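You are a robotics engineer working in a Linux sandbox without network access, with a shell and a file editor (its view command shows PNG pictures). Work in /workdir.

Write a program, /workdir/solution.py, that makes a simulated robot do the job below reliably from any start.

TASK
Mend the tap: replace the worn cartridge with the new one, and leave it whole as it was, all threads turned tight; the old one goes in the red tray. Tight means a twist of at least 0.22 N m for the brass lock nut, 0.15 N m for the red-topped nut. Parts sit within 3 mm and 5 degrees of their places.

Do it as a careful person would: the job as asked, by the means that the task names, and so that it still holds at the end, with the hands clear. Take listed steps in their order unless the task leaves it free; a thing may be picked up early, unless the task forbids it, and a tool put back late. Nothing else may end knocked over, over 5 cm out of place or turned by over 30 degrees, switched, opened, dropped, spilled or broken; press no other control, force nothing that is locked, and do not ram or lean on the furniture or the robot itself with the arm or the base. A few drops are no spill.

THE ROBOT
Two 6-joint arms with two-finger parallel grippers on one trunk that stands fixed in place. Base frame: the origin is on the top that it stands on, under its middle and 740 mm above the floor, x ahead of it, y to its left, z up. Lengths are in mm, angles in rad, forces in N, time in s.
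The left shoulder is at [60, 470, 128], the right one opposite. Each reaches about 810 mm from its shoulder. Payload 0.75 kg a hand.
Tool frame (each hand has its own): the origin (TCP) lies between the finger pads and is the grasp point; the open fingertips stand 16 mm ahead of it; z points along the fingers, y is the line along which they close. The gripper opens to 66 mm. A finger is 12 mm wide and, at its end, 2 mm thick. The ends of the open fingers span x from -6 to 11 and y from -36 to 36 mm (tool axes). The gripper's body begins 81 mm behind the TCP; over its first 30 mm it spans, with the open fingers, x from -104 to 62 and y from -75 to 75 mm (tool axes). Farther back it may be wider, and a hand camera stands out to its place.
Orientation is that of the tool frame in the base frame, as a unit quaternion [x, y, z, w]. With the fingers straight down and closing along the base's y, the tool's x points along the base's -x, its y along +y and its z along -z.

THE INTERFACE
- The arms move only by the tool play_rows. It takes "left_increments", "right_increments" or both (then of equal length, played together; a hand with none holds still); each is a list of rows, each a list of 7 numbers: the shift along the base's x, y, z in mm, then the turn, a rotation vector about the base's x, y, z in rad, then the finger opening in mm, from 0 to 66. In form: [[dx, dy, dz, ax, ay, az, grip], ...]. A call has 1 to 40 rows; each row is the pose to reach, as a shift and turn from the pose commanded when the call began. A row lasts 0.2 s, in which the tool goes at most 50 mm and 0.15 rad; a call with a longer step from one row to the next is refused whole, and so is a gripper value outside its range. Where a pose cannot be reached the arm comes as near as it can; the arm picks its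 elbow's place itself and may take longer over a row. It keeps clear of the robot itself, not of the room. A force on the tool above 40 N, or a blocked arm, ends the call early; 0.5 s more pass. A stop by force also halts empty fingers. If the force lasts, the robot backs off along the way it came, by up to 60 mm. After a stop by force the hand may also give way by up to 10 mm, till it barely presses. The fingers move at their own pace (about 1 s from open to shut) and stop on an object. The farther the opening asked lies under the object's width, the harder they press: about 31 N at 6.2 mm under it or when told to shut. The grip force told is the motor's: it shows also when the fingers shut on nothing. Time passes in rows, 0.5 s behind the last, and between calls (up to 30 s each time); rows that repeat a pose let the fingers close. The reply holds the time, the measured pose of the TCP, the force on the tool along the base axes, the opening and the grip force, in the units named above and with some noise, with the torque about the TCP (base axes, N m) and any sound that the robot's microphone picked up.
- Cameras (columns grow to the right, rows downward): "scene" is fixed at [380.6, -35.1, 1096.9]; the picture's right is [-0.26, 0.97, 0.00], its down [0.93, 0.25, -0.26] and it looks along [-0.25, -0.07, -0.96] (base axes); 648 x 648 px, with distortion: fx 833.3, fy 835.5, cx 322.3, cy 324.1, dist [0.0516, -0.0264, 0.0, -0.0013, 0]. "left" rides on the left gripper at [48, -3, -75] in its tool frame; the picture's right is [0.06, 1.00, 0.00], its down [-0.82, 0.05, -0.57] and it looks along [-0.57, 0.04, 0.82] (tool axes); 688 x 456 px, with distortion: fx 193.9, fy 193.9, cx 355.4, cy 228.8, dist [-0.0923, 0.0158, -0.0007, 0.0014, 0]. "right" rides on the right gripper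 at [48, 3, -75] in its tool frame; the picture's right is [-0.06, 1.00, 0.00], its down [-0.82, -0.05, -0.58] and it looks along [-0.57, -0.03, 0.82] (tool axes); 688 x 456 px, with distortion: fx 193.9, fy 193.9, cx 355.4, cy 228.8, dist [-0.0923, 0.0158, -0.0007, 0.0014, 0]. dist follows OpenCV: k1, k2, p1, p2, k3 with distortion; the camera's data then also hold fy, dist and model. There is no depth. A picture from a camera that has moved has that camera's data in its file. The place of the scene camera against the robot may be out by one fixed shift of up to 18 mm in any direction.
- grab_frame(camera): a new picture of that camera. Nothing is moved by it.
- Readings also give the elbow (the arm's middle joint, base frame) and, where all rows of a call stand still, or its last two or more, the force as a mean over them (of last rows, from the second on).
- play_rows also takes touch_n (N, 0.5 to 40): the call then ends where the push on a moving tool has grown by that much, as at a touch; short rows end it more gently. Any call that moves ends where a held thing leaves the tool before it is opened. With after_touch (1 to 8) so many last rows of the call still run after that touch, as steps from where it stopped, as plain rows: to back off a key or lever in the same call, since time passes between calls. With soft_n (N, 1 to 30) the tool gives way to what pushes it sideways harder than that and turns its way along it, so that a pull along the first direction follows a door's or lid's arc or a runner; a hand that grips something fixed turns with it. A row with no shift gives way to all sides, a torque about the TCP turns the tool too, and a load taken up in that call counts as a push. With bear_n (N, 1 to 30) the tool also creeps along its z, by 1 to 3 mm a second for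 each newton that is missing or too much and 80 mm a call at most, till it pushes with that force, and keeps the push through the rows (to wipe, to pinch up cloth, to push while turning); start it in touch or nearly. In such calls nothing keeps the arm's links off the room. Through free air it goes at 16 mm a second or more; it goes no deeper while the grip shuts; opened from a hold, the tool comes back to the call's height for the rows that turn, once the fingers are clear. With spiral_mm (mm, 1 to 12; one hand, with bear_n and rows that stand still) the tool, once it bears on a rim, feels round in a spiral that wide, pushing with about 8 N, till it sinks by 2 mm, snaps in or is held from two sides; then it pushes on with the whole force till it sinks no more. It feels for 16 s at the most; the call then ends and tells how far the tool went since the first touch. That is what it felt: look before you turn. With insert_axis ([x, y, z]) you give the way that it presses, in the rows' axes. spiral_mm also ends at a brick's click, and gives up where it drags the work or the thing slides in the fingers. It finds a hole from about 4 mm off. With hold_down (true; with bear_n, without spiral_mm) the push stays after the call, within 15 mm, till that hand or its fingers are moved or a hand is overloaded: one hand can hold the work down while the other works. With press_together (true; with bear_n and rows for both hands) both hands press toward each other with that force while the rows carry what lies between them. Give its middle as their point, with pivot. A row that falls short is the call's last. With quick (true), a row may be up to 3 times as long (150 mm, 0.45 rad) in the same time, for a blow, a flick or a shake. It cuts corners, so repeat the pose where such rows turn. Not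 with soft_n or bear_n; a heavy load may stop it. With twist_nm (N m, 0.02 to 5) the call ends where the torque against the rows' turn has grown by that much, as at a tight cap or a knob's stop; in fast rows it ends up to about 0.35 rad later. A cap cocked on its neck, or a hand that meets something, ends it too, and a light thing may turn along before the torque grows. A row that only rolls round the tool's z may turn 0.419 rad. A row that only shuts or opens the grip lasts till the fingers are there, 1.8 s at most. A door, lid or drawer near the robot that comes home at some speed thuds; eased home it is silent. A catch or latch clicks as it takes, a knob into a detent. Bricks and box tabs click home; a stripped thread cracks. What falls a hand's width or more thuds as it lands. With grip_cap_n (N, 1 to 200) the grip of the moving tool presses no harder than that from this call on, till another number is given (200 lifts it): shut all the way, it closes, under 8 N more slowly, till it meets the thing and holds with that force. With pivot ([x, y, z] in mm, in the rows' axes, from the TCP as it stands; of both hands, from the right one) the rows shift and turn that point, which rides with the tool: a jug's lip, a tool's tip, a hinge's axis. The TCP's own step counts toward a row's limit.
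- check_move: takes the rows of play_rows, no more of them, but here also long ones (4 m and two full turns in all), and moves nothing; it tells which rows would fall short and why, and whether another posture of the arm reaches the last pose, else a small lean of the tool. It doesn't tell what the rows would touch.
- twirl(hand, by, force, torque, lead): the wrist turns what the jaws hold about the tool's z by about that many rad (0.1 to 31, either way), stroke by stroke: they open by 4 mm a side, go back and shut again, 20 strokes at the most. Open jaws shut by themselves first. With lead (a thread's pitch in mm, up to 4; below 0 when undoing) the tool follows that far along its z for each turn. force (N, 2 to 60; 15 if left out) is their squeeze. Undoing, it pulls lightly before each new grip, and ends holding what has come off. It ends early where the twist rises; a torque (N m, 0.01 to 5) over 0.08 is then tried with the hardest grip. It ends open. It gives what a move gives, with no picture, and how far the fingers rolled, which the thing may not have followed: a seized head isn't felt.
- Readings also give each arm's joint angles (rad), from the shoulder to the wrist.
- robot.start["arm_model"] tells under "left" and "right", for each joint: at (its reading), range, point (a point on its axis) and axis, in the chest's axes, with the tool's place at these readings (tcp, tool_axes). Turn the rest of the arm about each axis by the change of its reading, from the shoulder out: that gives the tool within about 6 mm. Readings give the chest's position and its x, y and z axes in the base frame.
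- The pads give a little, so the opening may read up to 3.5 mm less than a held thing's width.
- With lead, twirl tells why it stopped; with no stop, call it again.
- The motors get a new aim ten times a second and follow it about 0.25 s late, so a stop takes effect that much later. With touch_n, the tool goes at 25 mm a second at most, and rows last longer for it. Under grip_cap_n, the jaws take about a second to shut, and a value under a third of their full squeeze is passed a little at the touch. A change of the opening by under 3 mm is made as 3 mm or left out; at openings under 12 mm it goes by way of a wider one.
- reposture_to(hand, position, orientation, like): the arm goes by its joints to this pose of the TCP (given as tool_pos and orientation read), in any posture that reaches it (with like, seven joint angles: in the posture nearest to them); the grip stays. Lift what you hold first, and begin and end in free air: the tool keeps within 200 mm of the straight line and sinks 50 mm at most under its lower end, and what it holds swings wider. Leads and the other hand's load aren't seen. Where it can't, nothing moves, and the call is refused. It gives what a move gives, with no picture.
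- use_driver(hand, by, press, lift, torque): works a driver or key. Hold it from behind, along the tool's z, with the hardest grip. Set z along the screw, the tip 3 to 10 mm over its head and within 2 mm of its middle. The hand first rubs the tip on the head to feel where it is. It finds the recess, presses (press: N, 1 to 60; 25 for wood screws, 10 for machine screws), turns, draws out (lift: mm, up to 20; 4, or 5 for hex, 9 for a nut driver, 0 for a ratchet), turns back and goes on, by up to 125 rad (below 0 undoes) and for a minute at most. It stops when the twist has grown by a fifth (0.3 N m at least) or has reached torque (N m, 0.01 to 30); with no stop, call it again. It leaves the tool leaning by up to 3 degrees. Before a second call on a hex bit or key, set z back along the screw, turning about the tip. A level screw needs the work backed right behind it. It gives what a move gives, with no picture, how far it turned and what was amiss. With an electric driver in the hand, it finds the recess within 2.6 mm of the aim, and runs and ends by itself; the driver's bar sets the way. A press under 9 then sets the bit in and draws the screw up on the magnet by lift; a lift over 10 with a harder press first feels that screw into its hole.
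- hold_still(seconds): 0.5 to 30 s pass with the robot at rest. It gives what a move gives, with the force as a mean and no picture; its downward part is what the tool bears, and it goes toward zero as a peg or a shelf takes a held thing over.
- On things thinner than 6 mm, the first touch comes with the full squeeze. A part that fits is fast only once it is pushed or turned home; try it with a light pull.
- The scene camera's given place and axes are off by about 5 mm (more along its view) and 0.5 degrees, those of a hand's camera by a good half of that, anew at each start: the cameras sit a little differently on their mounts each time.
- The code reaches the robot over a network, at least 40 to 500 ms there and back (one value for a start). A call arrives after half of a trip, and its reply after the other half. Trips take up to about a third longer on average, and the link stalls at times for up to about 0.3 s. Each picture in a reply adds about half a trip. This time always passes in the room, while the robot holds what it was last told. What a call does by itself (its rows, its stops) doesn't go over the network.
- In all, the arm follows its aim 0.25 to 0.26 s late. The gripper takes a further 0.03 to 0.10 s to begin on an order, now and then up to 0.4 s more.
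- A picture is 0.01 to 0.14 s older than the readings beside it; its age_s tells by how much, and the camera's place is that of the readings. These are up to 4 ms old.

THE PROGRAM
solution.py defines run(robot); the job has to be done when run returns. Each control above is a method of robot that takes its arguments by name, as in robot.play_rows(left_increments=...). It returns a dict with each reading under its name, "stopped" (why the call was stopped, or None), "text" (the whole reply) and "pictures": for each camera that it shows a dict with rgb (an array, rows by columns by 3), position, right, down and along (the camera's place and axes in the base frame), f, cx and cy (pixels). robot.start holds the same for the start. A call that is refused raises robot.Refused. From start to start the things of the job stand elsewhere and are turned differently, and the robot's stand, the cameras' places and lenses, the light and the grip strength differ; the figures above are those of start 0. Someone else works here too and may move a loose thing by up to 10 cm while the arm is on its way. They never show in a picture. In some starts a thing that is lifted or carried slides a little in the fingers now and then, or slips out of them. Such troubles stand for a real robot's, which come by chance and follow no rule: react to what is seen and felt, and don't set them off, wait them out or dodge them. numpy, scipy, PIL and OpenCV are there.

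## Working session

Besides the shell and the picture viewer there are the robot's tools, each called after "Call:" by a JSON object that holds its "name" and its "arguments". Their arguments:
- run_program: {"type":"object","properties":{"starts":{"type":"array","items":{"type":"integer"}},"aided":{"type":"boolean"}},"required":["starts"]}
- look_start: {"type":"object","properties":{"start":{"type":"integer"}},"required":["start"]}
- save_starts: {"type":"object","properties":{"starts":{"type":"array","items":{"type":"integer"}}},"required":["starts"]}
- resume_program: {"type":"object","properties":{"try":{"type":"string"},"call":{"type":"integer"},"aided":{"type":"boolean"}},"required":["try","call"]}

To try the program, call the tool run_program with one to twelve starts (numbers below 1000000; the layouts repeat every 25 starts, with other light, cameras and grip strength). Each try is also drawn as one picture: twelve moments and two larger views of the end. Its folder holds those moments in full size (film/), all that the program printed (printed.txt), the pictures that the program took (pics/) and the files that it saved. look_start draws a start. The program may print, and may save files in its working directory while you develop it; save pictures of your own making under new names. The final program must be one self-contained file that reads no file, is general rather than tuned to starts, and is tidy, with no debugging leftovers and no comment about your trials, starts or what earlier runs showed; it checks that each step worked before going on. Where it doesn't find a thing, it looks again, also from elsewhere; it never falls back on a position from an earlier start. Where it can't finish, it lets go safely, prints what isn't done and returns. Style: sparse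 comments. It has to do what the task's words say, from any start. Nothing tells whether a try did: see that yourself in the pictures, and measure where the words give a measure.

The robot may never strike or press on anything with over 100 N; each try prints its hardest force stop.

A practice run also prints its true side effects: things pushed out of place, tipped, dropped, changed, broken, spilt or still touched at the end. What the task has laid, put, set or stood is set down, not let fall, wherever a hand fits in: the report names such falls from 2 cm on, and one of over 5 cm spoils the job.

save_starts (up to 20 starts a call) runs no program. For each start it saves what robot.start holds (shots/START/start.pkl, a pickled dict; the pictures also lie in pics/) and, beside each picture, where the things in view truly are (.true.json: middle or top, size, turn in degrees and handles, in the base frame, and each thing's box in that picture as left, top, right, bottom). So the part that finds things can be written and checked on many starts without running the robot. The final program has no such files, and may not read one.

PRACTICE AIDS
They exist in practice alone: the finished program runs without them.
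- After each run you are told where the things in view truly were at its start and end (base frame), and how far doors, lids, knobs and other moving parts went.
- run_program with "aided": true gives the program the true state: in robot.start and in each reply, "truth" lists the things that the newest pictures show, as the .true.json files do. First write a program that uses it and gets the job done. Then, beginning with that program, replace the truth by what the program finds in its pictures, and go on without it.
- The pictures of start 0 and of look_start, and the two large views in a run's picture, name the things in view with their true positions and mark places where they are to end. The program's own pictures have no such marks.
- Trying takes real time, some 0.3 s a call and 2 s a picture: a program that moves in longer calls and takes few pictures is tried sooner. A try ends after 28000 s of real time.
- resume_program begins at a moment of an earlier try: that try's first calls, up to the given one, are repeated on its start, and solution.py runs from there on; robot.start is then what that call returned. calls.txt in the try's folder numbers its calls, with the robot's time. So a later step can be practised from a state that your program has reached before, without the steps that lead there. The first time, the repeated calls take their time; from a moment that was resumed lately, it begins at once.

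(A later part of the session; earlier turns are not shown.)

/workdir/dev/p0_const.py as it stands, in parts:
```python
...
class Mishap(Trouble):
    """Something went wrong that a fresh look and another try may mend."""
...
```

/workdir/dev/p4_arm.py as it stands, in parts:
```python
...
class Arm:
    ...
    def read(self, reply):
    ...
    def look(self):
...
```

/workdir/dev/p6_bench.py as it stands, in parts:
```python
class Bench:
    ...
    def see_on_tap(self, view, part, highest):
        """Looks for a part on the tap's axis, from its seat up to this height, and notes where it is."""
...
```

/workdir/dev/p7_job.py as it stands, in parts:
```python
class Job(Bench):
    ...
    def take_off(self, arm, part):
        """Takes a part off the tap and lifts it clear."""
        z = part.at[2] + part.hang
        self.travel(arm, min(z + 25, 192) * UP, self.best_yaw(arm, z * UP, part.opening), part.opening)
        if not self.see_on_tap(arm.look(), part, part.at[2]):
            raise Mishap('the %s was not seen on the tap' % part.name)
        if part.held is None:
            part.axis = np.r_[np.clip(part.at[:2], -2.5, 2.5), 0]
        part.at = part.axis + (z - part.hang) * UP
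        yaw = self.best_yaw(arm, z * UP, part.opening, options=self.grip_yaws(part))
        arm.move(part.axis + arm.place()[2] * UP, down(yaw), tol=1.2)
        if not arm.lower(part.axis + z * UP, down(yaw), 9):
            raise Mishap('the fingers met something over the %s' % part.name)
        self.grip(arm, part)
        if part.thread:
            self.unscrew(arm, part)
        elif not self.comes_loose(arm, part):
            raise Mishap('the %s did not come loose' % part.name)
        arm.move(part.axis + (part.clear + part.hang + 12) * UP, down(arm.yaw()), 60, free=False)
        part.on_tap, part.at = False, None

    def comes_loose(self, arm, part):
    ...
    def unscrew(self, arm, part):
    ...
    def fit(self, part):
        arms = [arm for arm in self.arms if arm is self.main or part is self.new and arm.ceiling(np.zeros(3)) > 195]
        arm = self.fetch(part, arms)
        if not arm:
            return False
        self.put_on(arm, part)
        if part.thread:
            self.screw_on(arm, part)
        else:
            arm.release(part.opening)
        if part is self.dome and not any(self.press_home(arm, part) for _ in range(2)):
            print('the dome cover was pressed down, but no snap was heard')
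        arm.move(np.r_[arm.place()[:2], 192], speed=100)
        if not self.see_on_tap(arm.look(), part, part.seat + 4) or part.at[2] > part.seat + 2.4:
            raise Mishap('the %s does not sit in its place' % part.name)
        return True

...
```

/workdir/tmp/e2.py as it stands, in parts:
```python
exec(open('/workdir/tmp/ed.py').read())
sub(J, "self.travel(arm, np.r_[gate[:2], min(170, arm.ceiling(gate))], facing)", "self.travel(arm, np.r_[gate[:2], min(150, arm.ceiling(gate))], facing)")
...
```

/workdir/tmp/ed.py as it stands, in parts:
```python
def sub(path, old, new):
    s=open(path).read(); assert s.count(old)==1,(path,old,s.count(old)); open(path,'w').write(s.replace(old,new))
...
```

```bash
cd /workdir && cat dev/p0_const.py dev/p4_arm.py dev/z_run.py dev/x_harness.py dev/e20.py dev/e21.py dev/e22.py mk.sh final.sh tmp/ed.py tmp/lg.sh
```

```text
"""Replaces the tap's cartridge: strips the tap, swaps the cartridge and builds the tap up again."""
from itertools import product

import cv2
import numpy as np
from scipy import ndimage as ndi
from scipy.optimize import least_squares
from scipy.spatial.transform import Rotation as Rot

SIDE = {'right': 1.0, 'left': -1.0}
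UP = np.array([0.0, 0.0, 1.0])
TOOL_LENGTH = 199.7
WRIST_REACH = 592.0
STIFFNESS = np.array([70.0, 160.0, 165.0, 80.0, 75.0, 21.0])
LAG = np.array([[-0.39, -1.85, -1.55, -0.09, -0.12, -0.13], [0.39, 1.1, 1.2, 0.09, 0.12, 0.13]]) / STIFFNESS

TABLE = np.array([114.0, 134.0, 156.0])
PLATE = (49.5, 64.5, 13.5)
RED_RIM = (11.75, 165.3)
STEM_TOP = 164.0
CELL = 5.0
PIVOT = np.array([2.0, 0.0, 10.0])
LEAN = 0.66


class Trouble(Exception):
    """A step failed and the job cannot go on."""


class Mishap(Trouble):
    """Something went wrong that a fresh look and another try may mend."""


class Slipped(Mishap):
    """A held part has left its place between the fingers."""


def sag(q):
    """How far gravity pulls the joints past their command."""
    forearm = np.sin(q[1] + q[2])
    return np.array([0, 0.009 * forearm + 0.012 * np.sin(q[1] + 0.2), 0.011 * forearm, 0, 0, 0])


class Arm:
    """One arm, worked in the tap's frame (origin on the table under its axis).

    cal holds the tap's place and turn, the joints' reading errors and the camera's mounting error.
    """

    JOINTS = [0, 1, 3, 4, 5, 6]
    SPREAD = np.r_[30, 30, 8, 0.1, 0.005, [0.035] * 5, 3, 3, 3, [0.005] * 3]

    def __init__(self, robot, hand):
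        self.robot, self.hand = robot, hand
        self.limits = np.array(robot.start['arm_model'][hand]['range'])[self.JOINTS].T
        self.expect(np.zeros(3), 0.0)
        self.read(robot.start)
        self.aim = self.felt_aim()
        self.grip = 66.0
        self.holds, self.gap, self.view = None, 0.0, None
        self.trim = 1.0
        s = SIDE[hand]
        self.mount = np.array([47.6, 2.9 * s, -75.1]), Rot.from_matrix(
            [[-0.06 * s, -0.8168, -0.5738], [0.9982, -0.0493 * s, -0.0343 * s], [0, -0.5749, 0.8182]]).as_matrix()

    def expect(self, place, turn):
        """Begins a calibration from a guess of the tap's place and turn in the base frame."""
        self.prior = np.r_[place, turn, np.zeros(12)]
        self.cal = self.prior.copy()
        self.sightings = []

    def joints_at(self, p, R, guess):
        q = ik(self.hand, p, R, guess[5])
        return guess if q is None or abs(q - guess).max() > 0.1 else q

    def read(self, reply):
        h = self.hand
        told = np.array(reply[h + '_joint angles'])[self.JOINTS]
        self.q = self.joints_at(np.array(reply[h + '_tool_pos']), Rot.from_quat(reply[h + '_orientation']).as_matrix(), told)
        self.opening = reply[h + '_opening']
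        self.force = np.array(reply.get(h + '_mean force', reply[h + '_ft_force']))
        self.torque = np.array(reply[h + '_ft_torque'])
        self.reply = reply

    def tool(self, q=None, cal=None):
        cal = self.cal if cal is None else cal
        p, R = fk(self.hand, (self.q if q is None else q) + cal[4:10])
        back = rz(-cal[3])
        return back @ (p - cal[:3]), back @ R

    def place(self):
        return self.tool()[0]

    def ahead(self):
        """The yaw at which the hand faces the way the robot does."""
        return -self.cal[3]

    def yaw(self, R=None):
        R = self.tool()[1] if R is None else R
        return self.ahead() + wrap(heading(R) - self.ahead())

    def eye(self, cal=None):
        cal = self.cal if cal is None else cal
        return self.mount[0] + cal[10:13], rotm(cal[13:]) @ self.mount[1]

    def camera(self, q, cal=None):
        (p, R), (e, E) = self.tool(q, cal), self.eye(cal)
        return p + R @ e, R @ E

    def from_base(self, p):
        return (np.asarray(p, float) - self.cal[:3]) @ rz(self.cal[3])

    def to_base(self, p):
        return rz(self.cal[3]) @ p + self.cal[:3]

    def solve(self, p, R):
        q = ik(self.hand, self.to_base(p), rz(self.cal[3]) @ R)
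        return None if q is None else q - self.cal[4:10]

    def can_take(self, p, R):
        q = self.solve(p, R)
        return q is not None and q[4] > 0.45 and bool(np.all((q > self.limits[0] + 0.12) & (q < self.limits[1] - 0.12)))

    def ceiling(self, p):
        """The greatest height that the downward hand reaches over p."""
        out, foot = self.from_base(shoulder(self.hand)), p[:2]
        spare = WRIST_REACH ** 2 - ((foot - out[:2]) ** 2).sum()
        return out[2] - TOOL_LENGTH + np.sqrt(max(spare, 0))

    def within_reach(self, p):
        """p, or the nearest place at its height that the downward hand reaches."""
        out = self.from_base(shoulder(self.hand))
        most = np.sqrt((WRIST_REACH - 1) ** 2 - (p[2] + TOOL_LENGTH - out[2]) ** 2)
        away = (p - out)[:2]
        return np.r_[out[:2] + away * min(1, most / np.linalg.norm(away)), p[2]]

    def felt_aim(self):
        """The joints' command as the motors' effort shows it."""
        _, _, axes, points = chain(self.hand, self.q)
        effort = np.r_[np.cross(axes[:3], points[3] - points[:3]) @ self.force / 1000, axes[3:] @ self.torque]
        return self.q - sag(self.q) - effort / STIFFNESS

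    def led(self, path):
        """Commands for a path of joint angles, each ahead by the lag that friction will cause."""
        lead = np.clip(self.aim + sag(self.q) - self.q, *LAG)
        last, aims = self.q.copy(), []
        for q in path:
            moves = abs(q - last) > 4e-4
            lead = np.where(moves, np.where(q > last, LAG[1], LAG[0]), lead)
            last = np.where(moves, q, last)
            aims.append(q - sag(q) + lead)
        return aims

    def send(self, aims, grip=None, rest=2, free=False, **options):
        """Plays joint commands. In free air the motors' effort corrects the running account of the command."""
        self.grip = self.grip if grip is None else grip
        p0, R0 = fk(self.hand, self.aim)
        poses = [fk(self.hand, aim) for aim in aims + aims[-1:] * rest]
        rows = [[float(v) for v in (*(p - p0), *rotv(R @ R0.T), self.grip)] for p, R in poses]
        self.read(self.robot.play_rows(**{self.hand + '_increments': rows}, **options))
        trust = 1.0 if self.reply['stopped'] else 0.5 * free
        self.aim = aims[-1] + trust * (self.felt_aim() - aims[-1])
        if self.holds and self.opening < self.gap - 4:
            slipped, self.holds = self.holds, None
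            raise Slipped('the %s slipped in the fingers' % slipped.name)
        return self.reply['stopped']

    def play(self, path, grip=None, rest=2, **options):
        return self.send(self.led(path), grip, rest, **options)

    def fingers(self, grip):
        self.send([self.aim], grip, rest=1)

    def slack(self):
        """Takes the load off the joints where they stand."""
        self.send([self.q - sag(self.q) + LAG.mean(0)], rest=1)

    def release(self, grip):
        self.slack()
        self.holds = None
        self.fingers(grip)

    def roll(self, by, **options):
        """Turns the hand about its axis, anticlockwise as seen from above."""
        by *= -SIDE[self.hand]
        n = int(np.ceil(abs(by) / 0.38))
        start = np.r_[self.aim[:5], self.q[5] + LAG[int(by > 0), 5]]
        return self.send([start + np.r_[0, 0, 0, 0, 0, by * (k + 1) / n] for k in range(n)], rest=1, **options)

    def bear(self, q, force):
        """Presses straight down with this force from the posture q."""
        effort = -force * jacobian(self.hand, q)[2] / 1000
        aim = q - sag(q) + effort / STIFFNESS + np.where(abs(effort) > 0.3, np.where(effort > 0, LAG[1], LAG[0]), 0)
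        self.send([(self.aim + aim) / 2, aim])

    def line(self, p, R, speed, ease=True):
        p0, R0 = self.tool()
        swing = self.yaw(R) - self.yaw()
        lean = rotv(R @ (rz(swing) @ R0).T)
        n = max(np.linalg.norm(p - p0) / (0.2 * speed), (abs(swing) + np.linalg.norm(lean)) / 0.125) * (1.5 if ease else 1)
        t = np.linspace(0, 1, int(n) + 2)[1:]
        path = [self.solve(p0 + (p - p0) * s, rotm(lean * s) @ rz(swing * s) @ R0) for s in (t * t * (3 - 2 * t) if ease else t)]
        if any(q is None for q in path):
            raise Trouble('a pose is out of reach of the %s arm' % self.hand)
        return path

    def move(self, p, R=None, speed=170.0, grip=None, tol=None, free=True):
        """Straight move; with tol, nudges until the tool is that near."""
        p, R = np.asarray(p, float), self.tool()[1] if R is None else R
        path = self.line(p, R, speed)
        for k in range(0, len(path), 36):
            if self.play(path[k:k + 36], grip, free=free):
                raise Mishap('the %s arm was stopped: %s' % (self.hand, self.reply['stopped']))
        if tol:
            self.settle(p, R, tol)

    def settle(self, p, R, tol):
        goal = self.solve(p, R)
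        for _ in range(3):
            now, Rn = self.tool()
            if np.linalg.norm((now - p) * [1, 1, 0.7]) < tol and np.linalg.norm(rotv(Rn @ R.T)) < 0.015 * tol:
                break
            self.play([self.q + (goal - self.q) * 0.5, goal], free=True)

    def lower(self, p, R, step, steer=True):
        """Goes down to p in steps; False if something holds the tool back. Steering trims the hand's drift to the shoulder."""
        top = self.place()[2]
        out = (p - self.from_base(shoulder(self.hand)))[:2]
        out /= np.linalg.norm(out)
        for z in np.linspace(top, p[2], int(np.ceil(max(top - p[2] - 1, 0) / step)) + 1)[1:]:
            self.play(self.line(np.r_[p[:2] + self.trim * out, z], R, 30, ease=False), rest=1)
            lag = self.place()[2] - z
            if self.reply['stopped'] or lag > 6 or self.force[2] > (6.5 if lag > 3 else 12.5):
                return False
            self.trim = np.clip(self.trim + 0.35 * steer * (p - self.place())[:2] @ out, -2.5, 3.5)
        return True

    def look(self):
        view = View(self.robot.grab_frame(camera=self.hand)['pictures'][self.hand])
        R = view.pose[1] @ self.mount[1].T
        view.q = self.joints_at(view.pose[0] - R @ self.mount[0], R, self.q)
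        view.opening = self.opening
        view.pose = self.camera(view.q)
        self.view = view
        return view

    def misfit(self, cal):
        out = [(cal - self.prior) / self.SPREAD]
        for view, of_fingers, P, uv, n in self.sightings:
            pose = self.eye(cal) if of_fingers else self.camera(view.q, cal)
            out.append(((view.project(P, pose) - uv) * n).sum(1) / (0.6 if of_fingers else 0.4))
        return np.concatenate(out)

    def refit(self):
        self.cal = least_squares(self.misfit, self.cal, loss='soft_l1', x_scale=self.SPREAD, max_nfev=15).x

    def sight_fingers(self, view):
        """Adds the fingertips in a picture to the calibration."""
        P, T, finger = finger_outline(view.opening)
        uv = view.project(P, self.eye())
        t = view.project(P + 0.05 * T, self.eye()) - uv
        n = np.c_[-t[:, 1], t[:, 0]] * finger[:, None]
        n /= np.linalg.norm(n, axis=1)[:, None]
        dark = -view.rgb.mean(2)
        for s in (1, -1):
            uv[finger == s] += best_shift(view, uv[finger == s], n[finger == s], 22, dark)
        found, uv = find_edges(view, uv, n, 3, finger_step)
        self.sightings.append((view, True, P[found], uv[found], n[found]))
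        self.refit()

    def sight_tap(self, view):
        """Adds the plate's outline and the red nut's rim in a picture to the calibration; False if they don't fit."""
        outlines = [(plate_outline(), plate_step, view.rgb[..., 0]), (ring(*RED_RIM), red_step, view.rgb[..., 0] - view.rgb[..., 1])]
        known, before = len(self.sightings), self.cal
        for search, reach in ((25, 6), (6, 4), (0, 2)):
            del self.sightings[known:]
            for (P, out), step, signal in outlines:
                uv, n = normals(view, self.camera(view.q), P, out)
                if search:
                    uv += best_shift(view, uv, n, search, signal)
                found, uv = find_edges(view, uv, n, reach, step)
                self.sightings.append((view, False, P[found], uv[found], n[found]))
            self.refit()
        view.pose = self.camera(view.q)
        if sum((abs(((view.project(P) - uv) * n).sum(1)) < 0.7).sum() for _, _, P, uv, n in self.sightings[known:]) > 35:
            return True
        del self.sightings[known:]
        self.cal = before
        return False


def run(robot):
    job = Job(robot)
    todo = job.steps()
    try:
        job.survey()
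        while todo:
            job.carry_out(*todo[0])
            del todo[0]
    except (Trouble, robot.Refused) as why:
        print('Stopped: %s' % why)
        print('Not done: ' + ', '.join('%s the %s' % (step.__name__, part.name) for step, part in todo))
    job.stand_down()


import pickle, os, time, copy, traceback
np.set_printoptions(precision=2, suppress=True, linewidth=200)
VIEWS, STATE = [], dict(label='', log=None)

class Counted:
    def __init__(self, robot, n=0):
        self._r, self.n, self.start, self.Refused = robot, n, robot.start, robot.Refused
    def inject(self, k):
        job, plan = STATE.get('job'), STATE.get('plan', {})
        arm = job and job.busy
        if not arm or not arm.holds or STATE['k'] not in plan or not any(w in callers(9) for w in ('move', 'lower')): return False
        rows = k[arm.hand + '_increments']
        n = plan[STATE['k']]
        if n >= len(rows):
            plan[STATE['k']] -= len(rows); return False
        del plan[STATE['k']]
        rows += [list(rows[-1]) for _ in range(4)]
        for row in rows[n:n + 2]: row[6] = min(66.0, arm.opening + 7)
        del rows[min(n + 4, 40):]
        print('  INJECT', arm.holds.name, callers(5), 'from', arm.place().round(), 'row', n)
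        return True
    def __getattr__(self, name):
        f = getattr(self._r, name)
        def call(*a, **k):
            self.n += 1
            STATE.setdefault('t0', time.time())
            if self.n > 1100 or time.time() - STATE['t0'] > 1900: raise SystemError('budget')
            cut = name == 'play_rows' and self.inject(k)
            r = f(*a, **k)
            if cut: r['stopped'] = 'injected slip'
            if name == 'grab_frame': STATE['truth'] = r.get('truth')
            return r
        return call

def log(*a):
    if STATE['log'] is None: STATE['log'] = open('log.txt', 'w')
    print(*a, file=STATE['log'], flush=True)

def light(view):
    return {k: v for k, v in view.__dict__.items() if k not in ('rgb', 'tint', 'colours', 'grain')}

def callers(most=3):
    import sys
    f, out = sys._getframe(2), []
    while f and len(out) < most:
        if f.f_code.co_name not in ('play', 'wrapped', '<genexpr>', '<lambda>', '<listcomp>'): out.append(f.f_code.co_name)
        f = f.f_back
    return '<'.join(out)

def instrument():
    send, look, fit = Arm.send, Arm.look, fit_shape
    def wrapped(arm, *a, **k):
        try: return send(arm, *a, **k)
        finally:
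            p, R = arm.tool(); r, h = arm.reply, arm.hand
            extra = [l for l in r['text'].split('\n') if not l.startswith(('left_', 'right_', 'chest', 't:', 'stopped')) and 'joints allow' not in l]
            log('#%d t=%.0f %s %-28s p=%s tilt=%s yaw=%.2f open=%.1f gf=%.0f F=%s Mz=%.2f dev=%s %s %s' % (arm.robot.n, r['t'], h[0], callers(), np.round(p, 1), np.round(np.degrees(R[:2, 2]), 1), arm.yaw(), arm.opening,
                r[h + '_grip_force'], np.round(arm.force, 1), arm.torque[2], np.round((arm.aim + sag(arm.q) - arm.q) * 1e3).astype(int), r['stopped'] or '', extra or ''))
            if r['stopped'] or extra: print('  #%d %s %s %s' % (arm.robot.n, callers(), r['stopped'] or '', extra or ''))
    Arm.send = wrapped
    def looked(arm):
        v = look(arm); v.call, v.hand, v.label = arm.robot.n, arm.hand, STATE['label'] + ' ' + callers()
        VIEWS.append(dict(light(v), cal=arm.cal.copy(), truth=STATE.get('truth')))
        pickle.dump(VIEWS, open('views.pkl', 'wb'))
        log('#%d LOOK %s' % (arm.robot.n, v.label), [(t['name'][:9], t['centre'], t['yaw'], t['tilt']) for t in STATE.get('truth') or [] if 'centre' in t] or '')
        return v
    Arm.look = looked
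    def fitted(view, shape, p, R, *a):
        out = fit(view, shape, p, R, *a)
        log('     fit', callers(), 'from', np.round(p, 1), 'to', np.round(out[0], 1), np.round(np.degrees(rotv(out[1])), 1), '%.2f' % out[2])
        return out
    globals()['fit_shape'] = fitted

def save(name, job):
    st = copy.copy(job); st.robot = None; st.arms = []
    for a in job.arms:
        b = copy.copy(a); b.robot = None; b.reply = None; b.sightings = []; st.arms.append(b)
        if job.main is a: st.main = b
        if job.busy is a: st.busy = b
    def plain(o):
        return dict({k: v for k, v in o.__dict__.items() if k not in ('shape', 'marks', 'thread', 'holds', 'robot', 'reply', 'sightings', 'view', 'rest', 'upright', 'toppled')}, **({'rest_k': ([o.upright] + o.toppled).index(o.rest)} if hasattr(o, 'rest') else {}))
    pickle.dump(dict(n=job.robot.n, arms=[plain(a) for a in job.arms], parts=[plain(p) for p in job.parts], tray=job.tray, bare=job.bare,
        main=job.arms.index(job.main), busy=job.arms.index(job.busy) if job.busy else None), open(name + '.pkl', 'wb'))

def load(robot, path):
    d = pickle.load(open(path, 'rb'))
    robot.start.setdefault('arm_model', pickle.load(open('/workdir/shots/0/start.pkl', 'rb'))['arm_model'])
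    job = Job(Counted(robot, d['n']))
    for a, s in zip(job.arms, d['arms']): a.__dict__.update(s)
    for p, s in zip(job.parts, d['parts']): p.__dict__.update({k: s[k] for k in ('at', 'turn', 'axis', 'home_turn', 'on_tap', 'held')})
    for p, s in zip(job.parts, d['parts']): p.rest = ([p.upright] + p.toppled)[s.get('rest_k', 0)]
    job.tray, job.bare, job.main, job.busy = d['tray'], d['bare'], job.arms[d['main']], None if d['busy'] is None else job.arms[d['busy']]
    return job

def drive(robot, resume=None, first=0, last=10, plan=None, skip=False, lost=None):
    instrument(); t0 = time.time()
    job = load(robot, resume) if resume else Job(Counted(robot))
    STATE.update(job=job, plan=plan or {}, k=-1)
    try:
        if lost:
            for a in job.arms: a.read(robot.start); a.aim = a.felt_aim(); a.grip = a.opening
            job.busy = [a for a in job.arms if a.hand == lost[0]][0]; job.robot.n = lost[1]; STATE['label'] = 'lost'
            job.recover(job.steps()[first][1], Mishap('lost'))
        if not resume:
            STATE['label'] = 'survey'; job.survey()
            for a in job.arms: print(a.hand, a.cal[:3], np.degrees(a.cal[3:10]).round(1), a.cal[10:13].round(1), 'n', len(a.sightings), 'rms %.2f' % np.sqrt(np.mean(np.clip(a.misfit(a.cal)[16:], -3, 3) ** 2)))
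            print('main', job.main.hand, 'tray', job.main.to_base(job.tray).round(), 'new', None if job.new.at is None else job.main.to_base(job.new.at).round())
        for k, (step, part) in enumerate(job.steps()):
            if not first <= k < last: continue
            save('s%d' % k, job)
            STATE['label'] = '%s %s' % (step.__name__, part.name); log('====', k, STATE['label']); n = job.robot.n
            STATE['k'] = k
            try: job.carry_out(step, part)
            except Trouble as e:
                if not skip: raise
                print('SKIPPED', STATE['label'], repr(e)); part.at, part.on_tap = None, False
                if job.busy: job.busy.holds = None
                continue
            print('%d %-22s from call %3d  t=%.0f real=%.0f at=%s axis=%s' % (k, STATE['label'], n, job.busy.reply['t'], time.time() - t0, None if part.at is None else part.at.round(1), part.axis[:2].round(1)))
        save('s%d' % last, job); print('end at call', job.robot.n)
        if last == 10: job.stand_down()
    except Exception as e:
        print('FAILED at call', job.robot.n, repr(e)); print(traceback.format_exc()[-900:] if not isinstance(e, Trouble) else '')


def run(robot):
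    drive(robot)


def run(robot):
    rng = np.random.default_rng(int(abs(robot.start['right_tool_pos'][0] * 10 + robot.start['left_tool_pos'][1] * 1000)))
    drive(robot, last=6, plan={k: int(rng.integers(8, 36)) for k in range(6)}, skip=True)


def run(robot):
    drive(robot, '/workdir/runs/031_start15/s5.pkl', 5, 6, lost=('right', 396))
#!/bin/bash
cd /workdir; cat dev/p[0-9]*.py dev/x_harness.py "${1:-dev/e20.py}" > solution.py; python3 -c "import ast;ast.parse(open('solution.py').read())"
#!/bin/bash
cd /workdir; cat dev/p[0-9]*.py dev/z_run.py | grep -v "^ *log(" > solution.py; python3 -c "import ast;ast.parse(open('solution.py').read())"; wc -l solution.py
def sub(path, old, new):
    s=open(path).read(); assert s.count(old)==1,(path,old,s.count(old)); open(path,'w').write(s.replace(old,new))
def block(path, a, b, new):
    s=open(path).read(); i=s.index(a); j=s.index(b,i) if b else len(s); open(path,'w').write(s[:i]+new+s[j:])
B,J,A,P,H='dev/p6_bench.py','dev/p7_job.py','dev/p4_arm.py','dev/p5_parts.py','dev/x_harness.py'
#!/bin/bash
# lg.sh run from to [fit]
f=/workdir/runs/$1/log.txt
awk -v a=$2 -v b=$3 '/^#/{n=substr($1,2)+0} n>=a && n<=b' $f | { if [ -z "$4" ]; then grep -v "^     fit"; else cat; fi; } | sed -e 's/ t=[0-9]* / /' -e 's/  */ /g' | cut -c1-${W:-200}
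```

```bash
cd /workdir && cp -r dev bak/dev_0606 && python3 - <<'E'
exec(open('/workdir/tmp/ed.py').read())
sub(J,"""        if not self.see_on_tap(arm.look(), part, part.seat + 4) or part.at[2] > part.seat + 2.4:
""","""        if not self.see_on_tap(arm.look(), part, part.seat + 4) or part.at[2] > part.seat + (5 if part is self.new else 2.4):
""")
sub(J,"""        if part.held is None:
            part.axis = np.r_[np.clip(part.at[:2], -2.5, 2.5), 0]
""","""        untouched = part.held is None
        if untouched:
            part.axis = np.r_[np.clip(part.at[:2], -2.5, 2.5), 0]
""")
sub(J,"""        if part.thread:
            self.unscrew(arm, part)
        elif not self.comes_loose(arm, part):
            raise Mishap('the %s did not come loose' % part.name)
""","""        if part.thread and untouched or not self.comes_loose(arm, part):
            if not part.thread:
                raise Mishap('the %s did not come loose' % part.name)
            self.unscrew(arm, part)
""")
E
sed -n '/def take_off/,/def regrip/p' dev/p7_job.py; ./mk.sh dev/e20.py
```

```text
    def take_off(self, arm, part):
        """Takes a part off the tap and lifts it clear."""
        z = part.at[2] + part.hang
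        self.travel(arm, min(z + 25, 192) * UP, self.best_yaw(arm, z * UP, part.opening), part.opening)
        if not self.see_on_tap(arm.look(), part, part.at[2]):
            raise Mishap('the %s was not seen on the tap' % part.name)
        untouched = part.held is None
        if untouched:
            part.axis = np.r_[np.clip(part.at[:2], -2.5, 2.5), 0]
        part.at = part.axis + (z - part.hang) * UP
        yaw = self.best_yaw(arm, z * UP, part.opening, options=self.grip_yaws(part))
        arm.move(part.axis + arm.place()[2] * UP, down(yaw), tol=1.2)
        if not arm.lower(part.axis + z * UP, down(yaw), 9):
            raise Mishap('the fingers met something over the %s' % part.name)
        self.grip(arm, part)
        if part.thread and untouched or not self.comes_loose(arm, part):
            if not part.thread:
                raise Mishap('the %s did not come loose' % part.name)
            self.unscrew(arm, part)
        arm.move(part.axis + (part.clear + part.hang + 12) * UP, down(arm.yaw()), 60, free=False)
        part.on_tap, part.at = False, None

    def comes_loose(self, arm, part):
        start, R = arm.tool()
        for rise in (8,) if part.thread else (8, 16):
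            arm.play(arm.line(start + rise * UP, R, 25))
            risen = arm.place()[2] - start[2]
            if risen > rise - 3.5 or risen > rise / 2 and arm.force[2] > -8:
                return True
        return False

    def regrip(self, arm, part, yaw):
```

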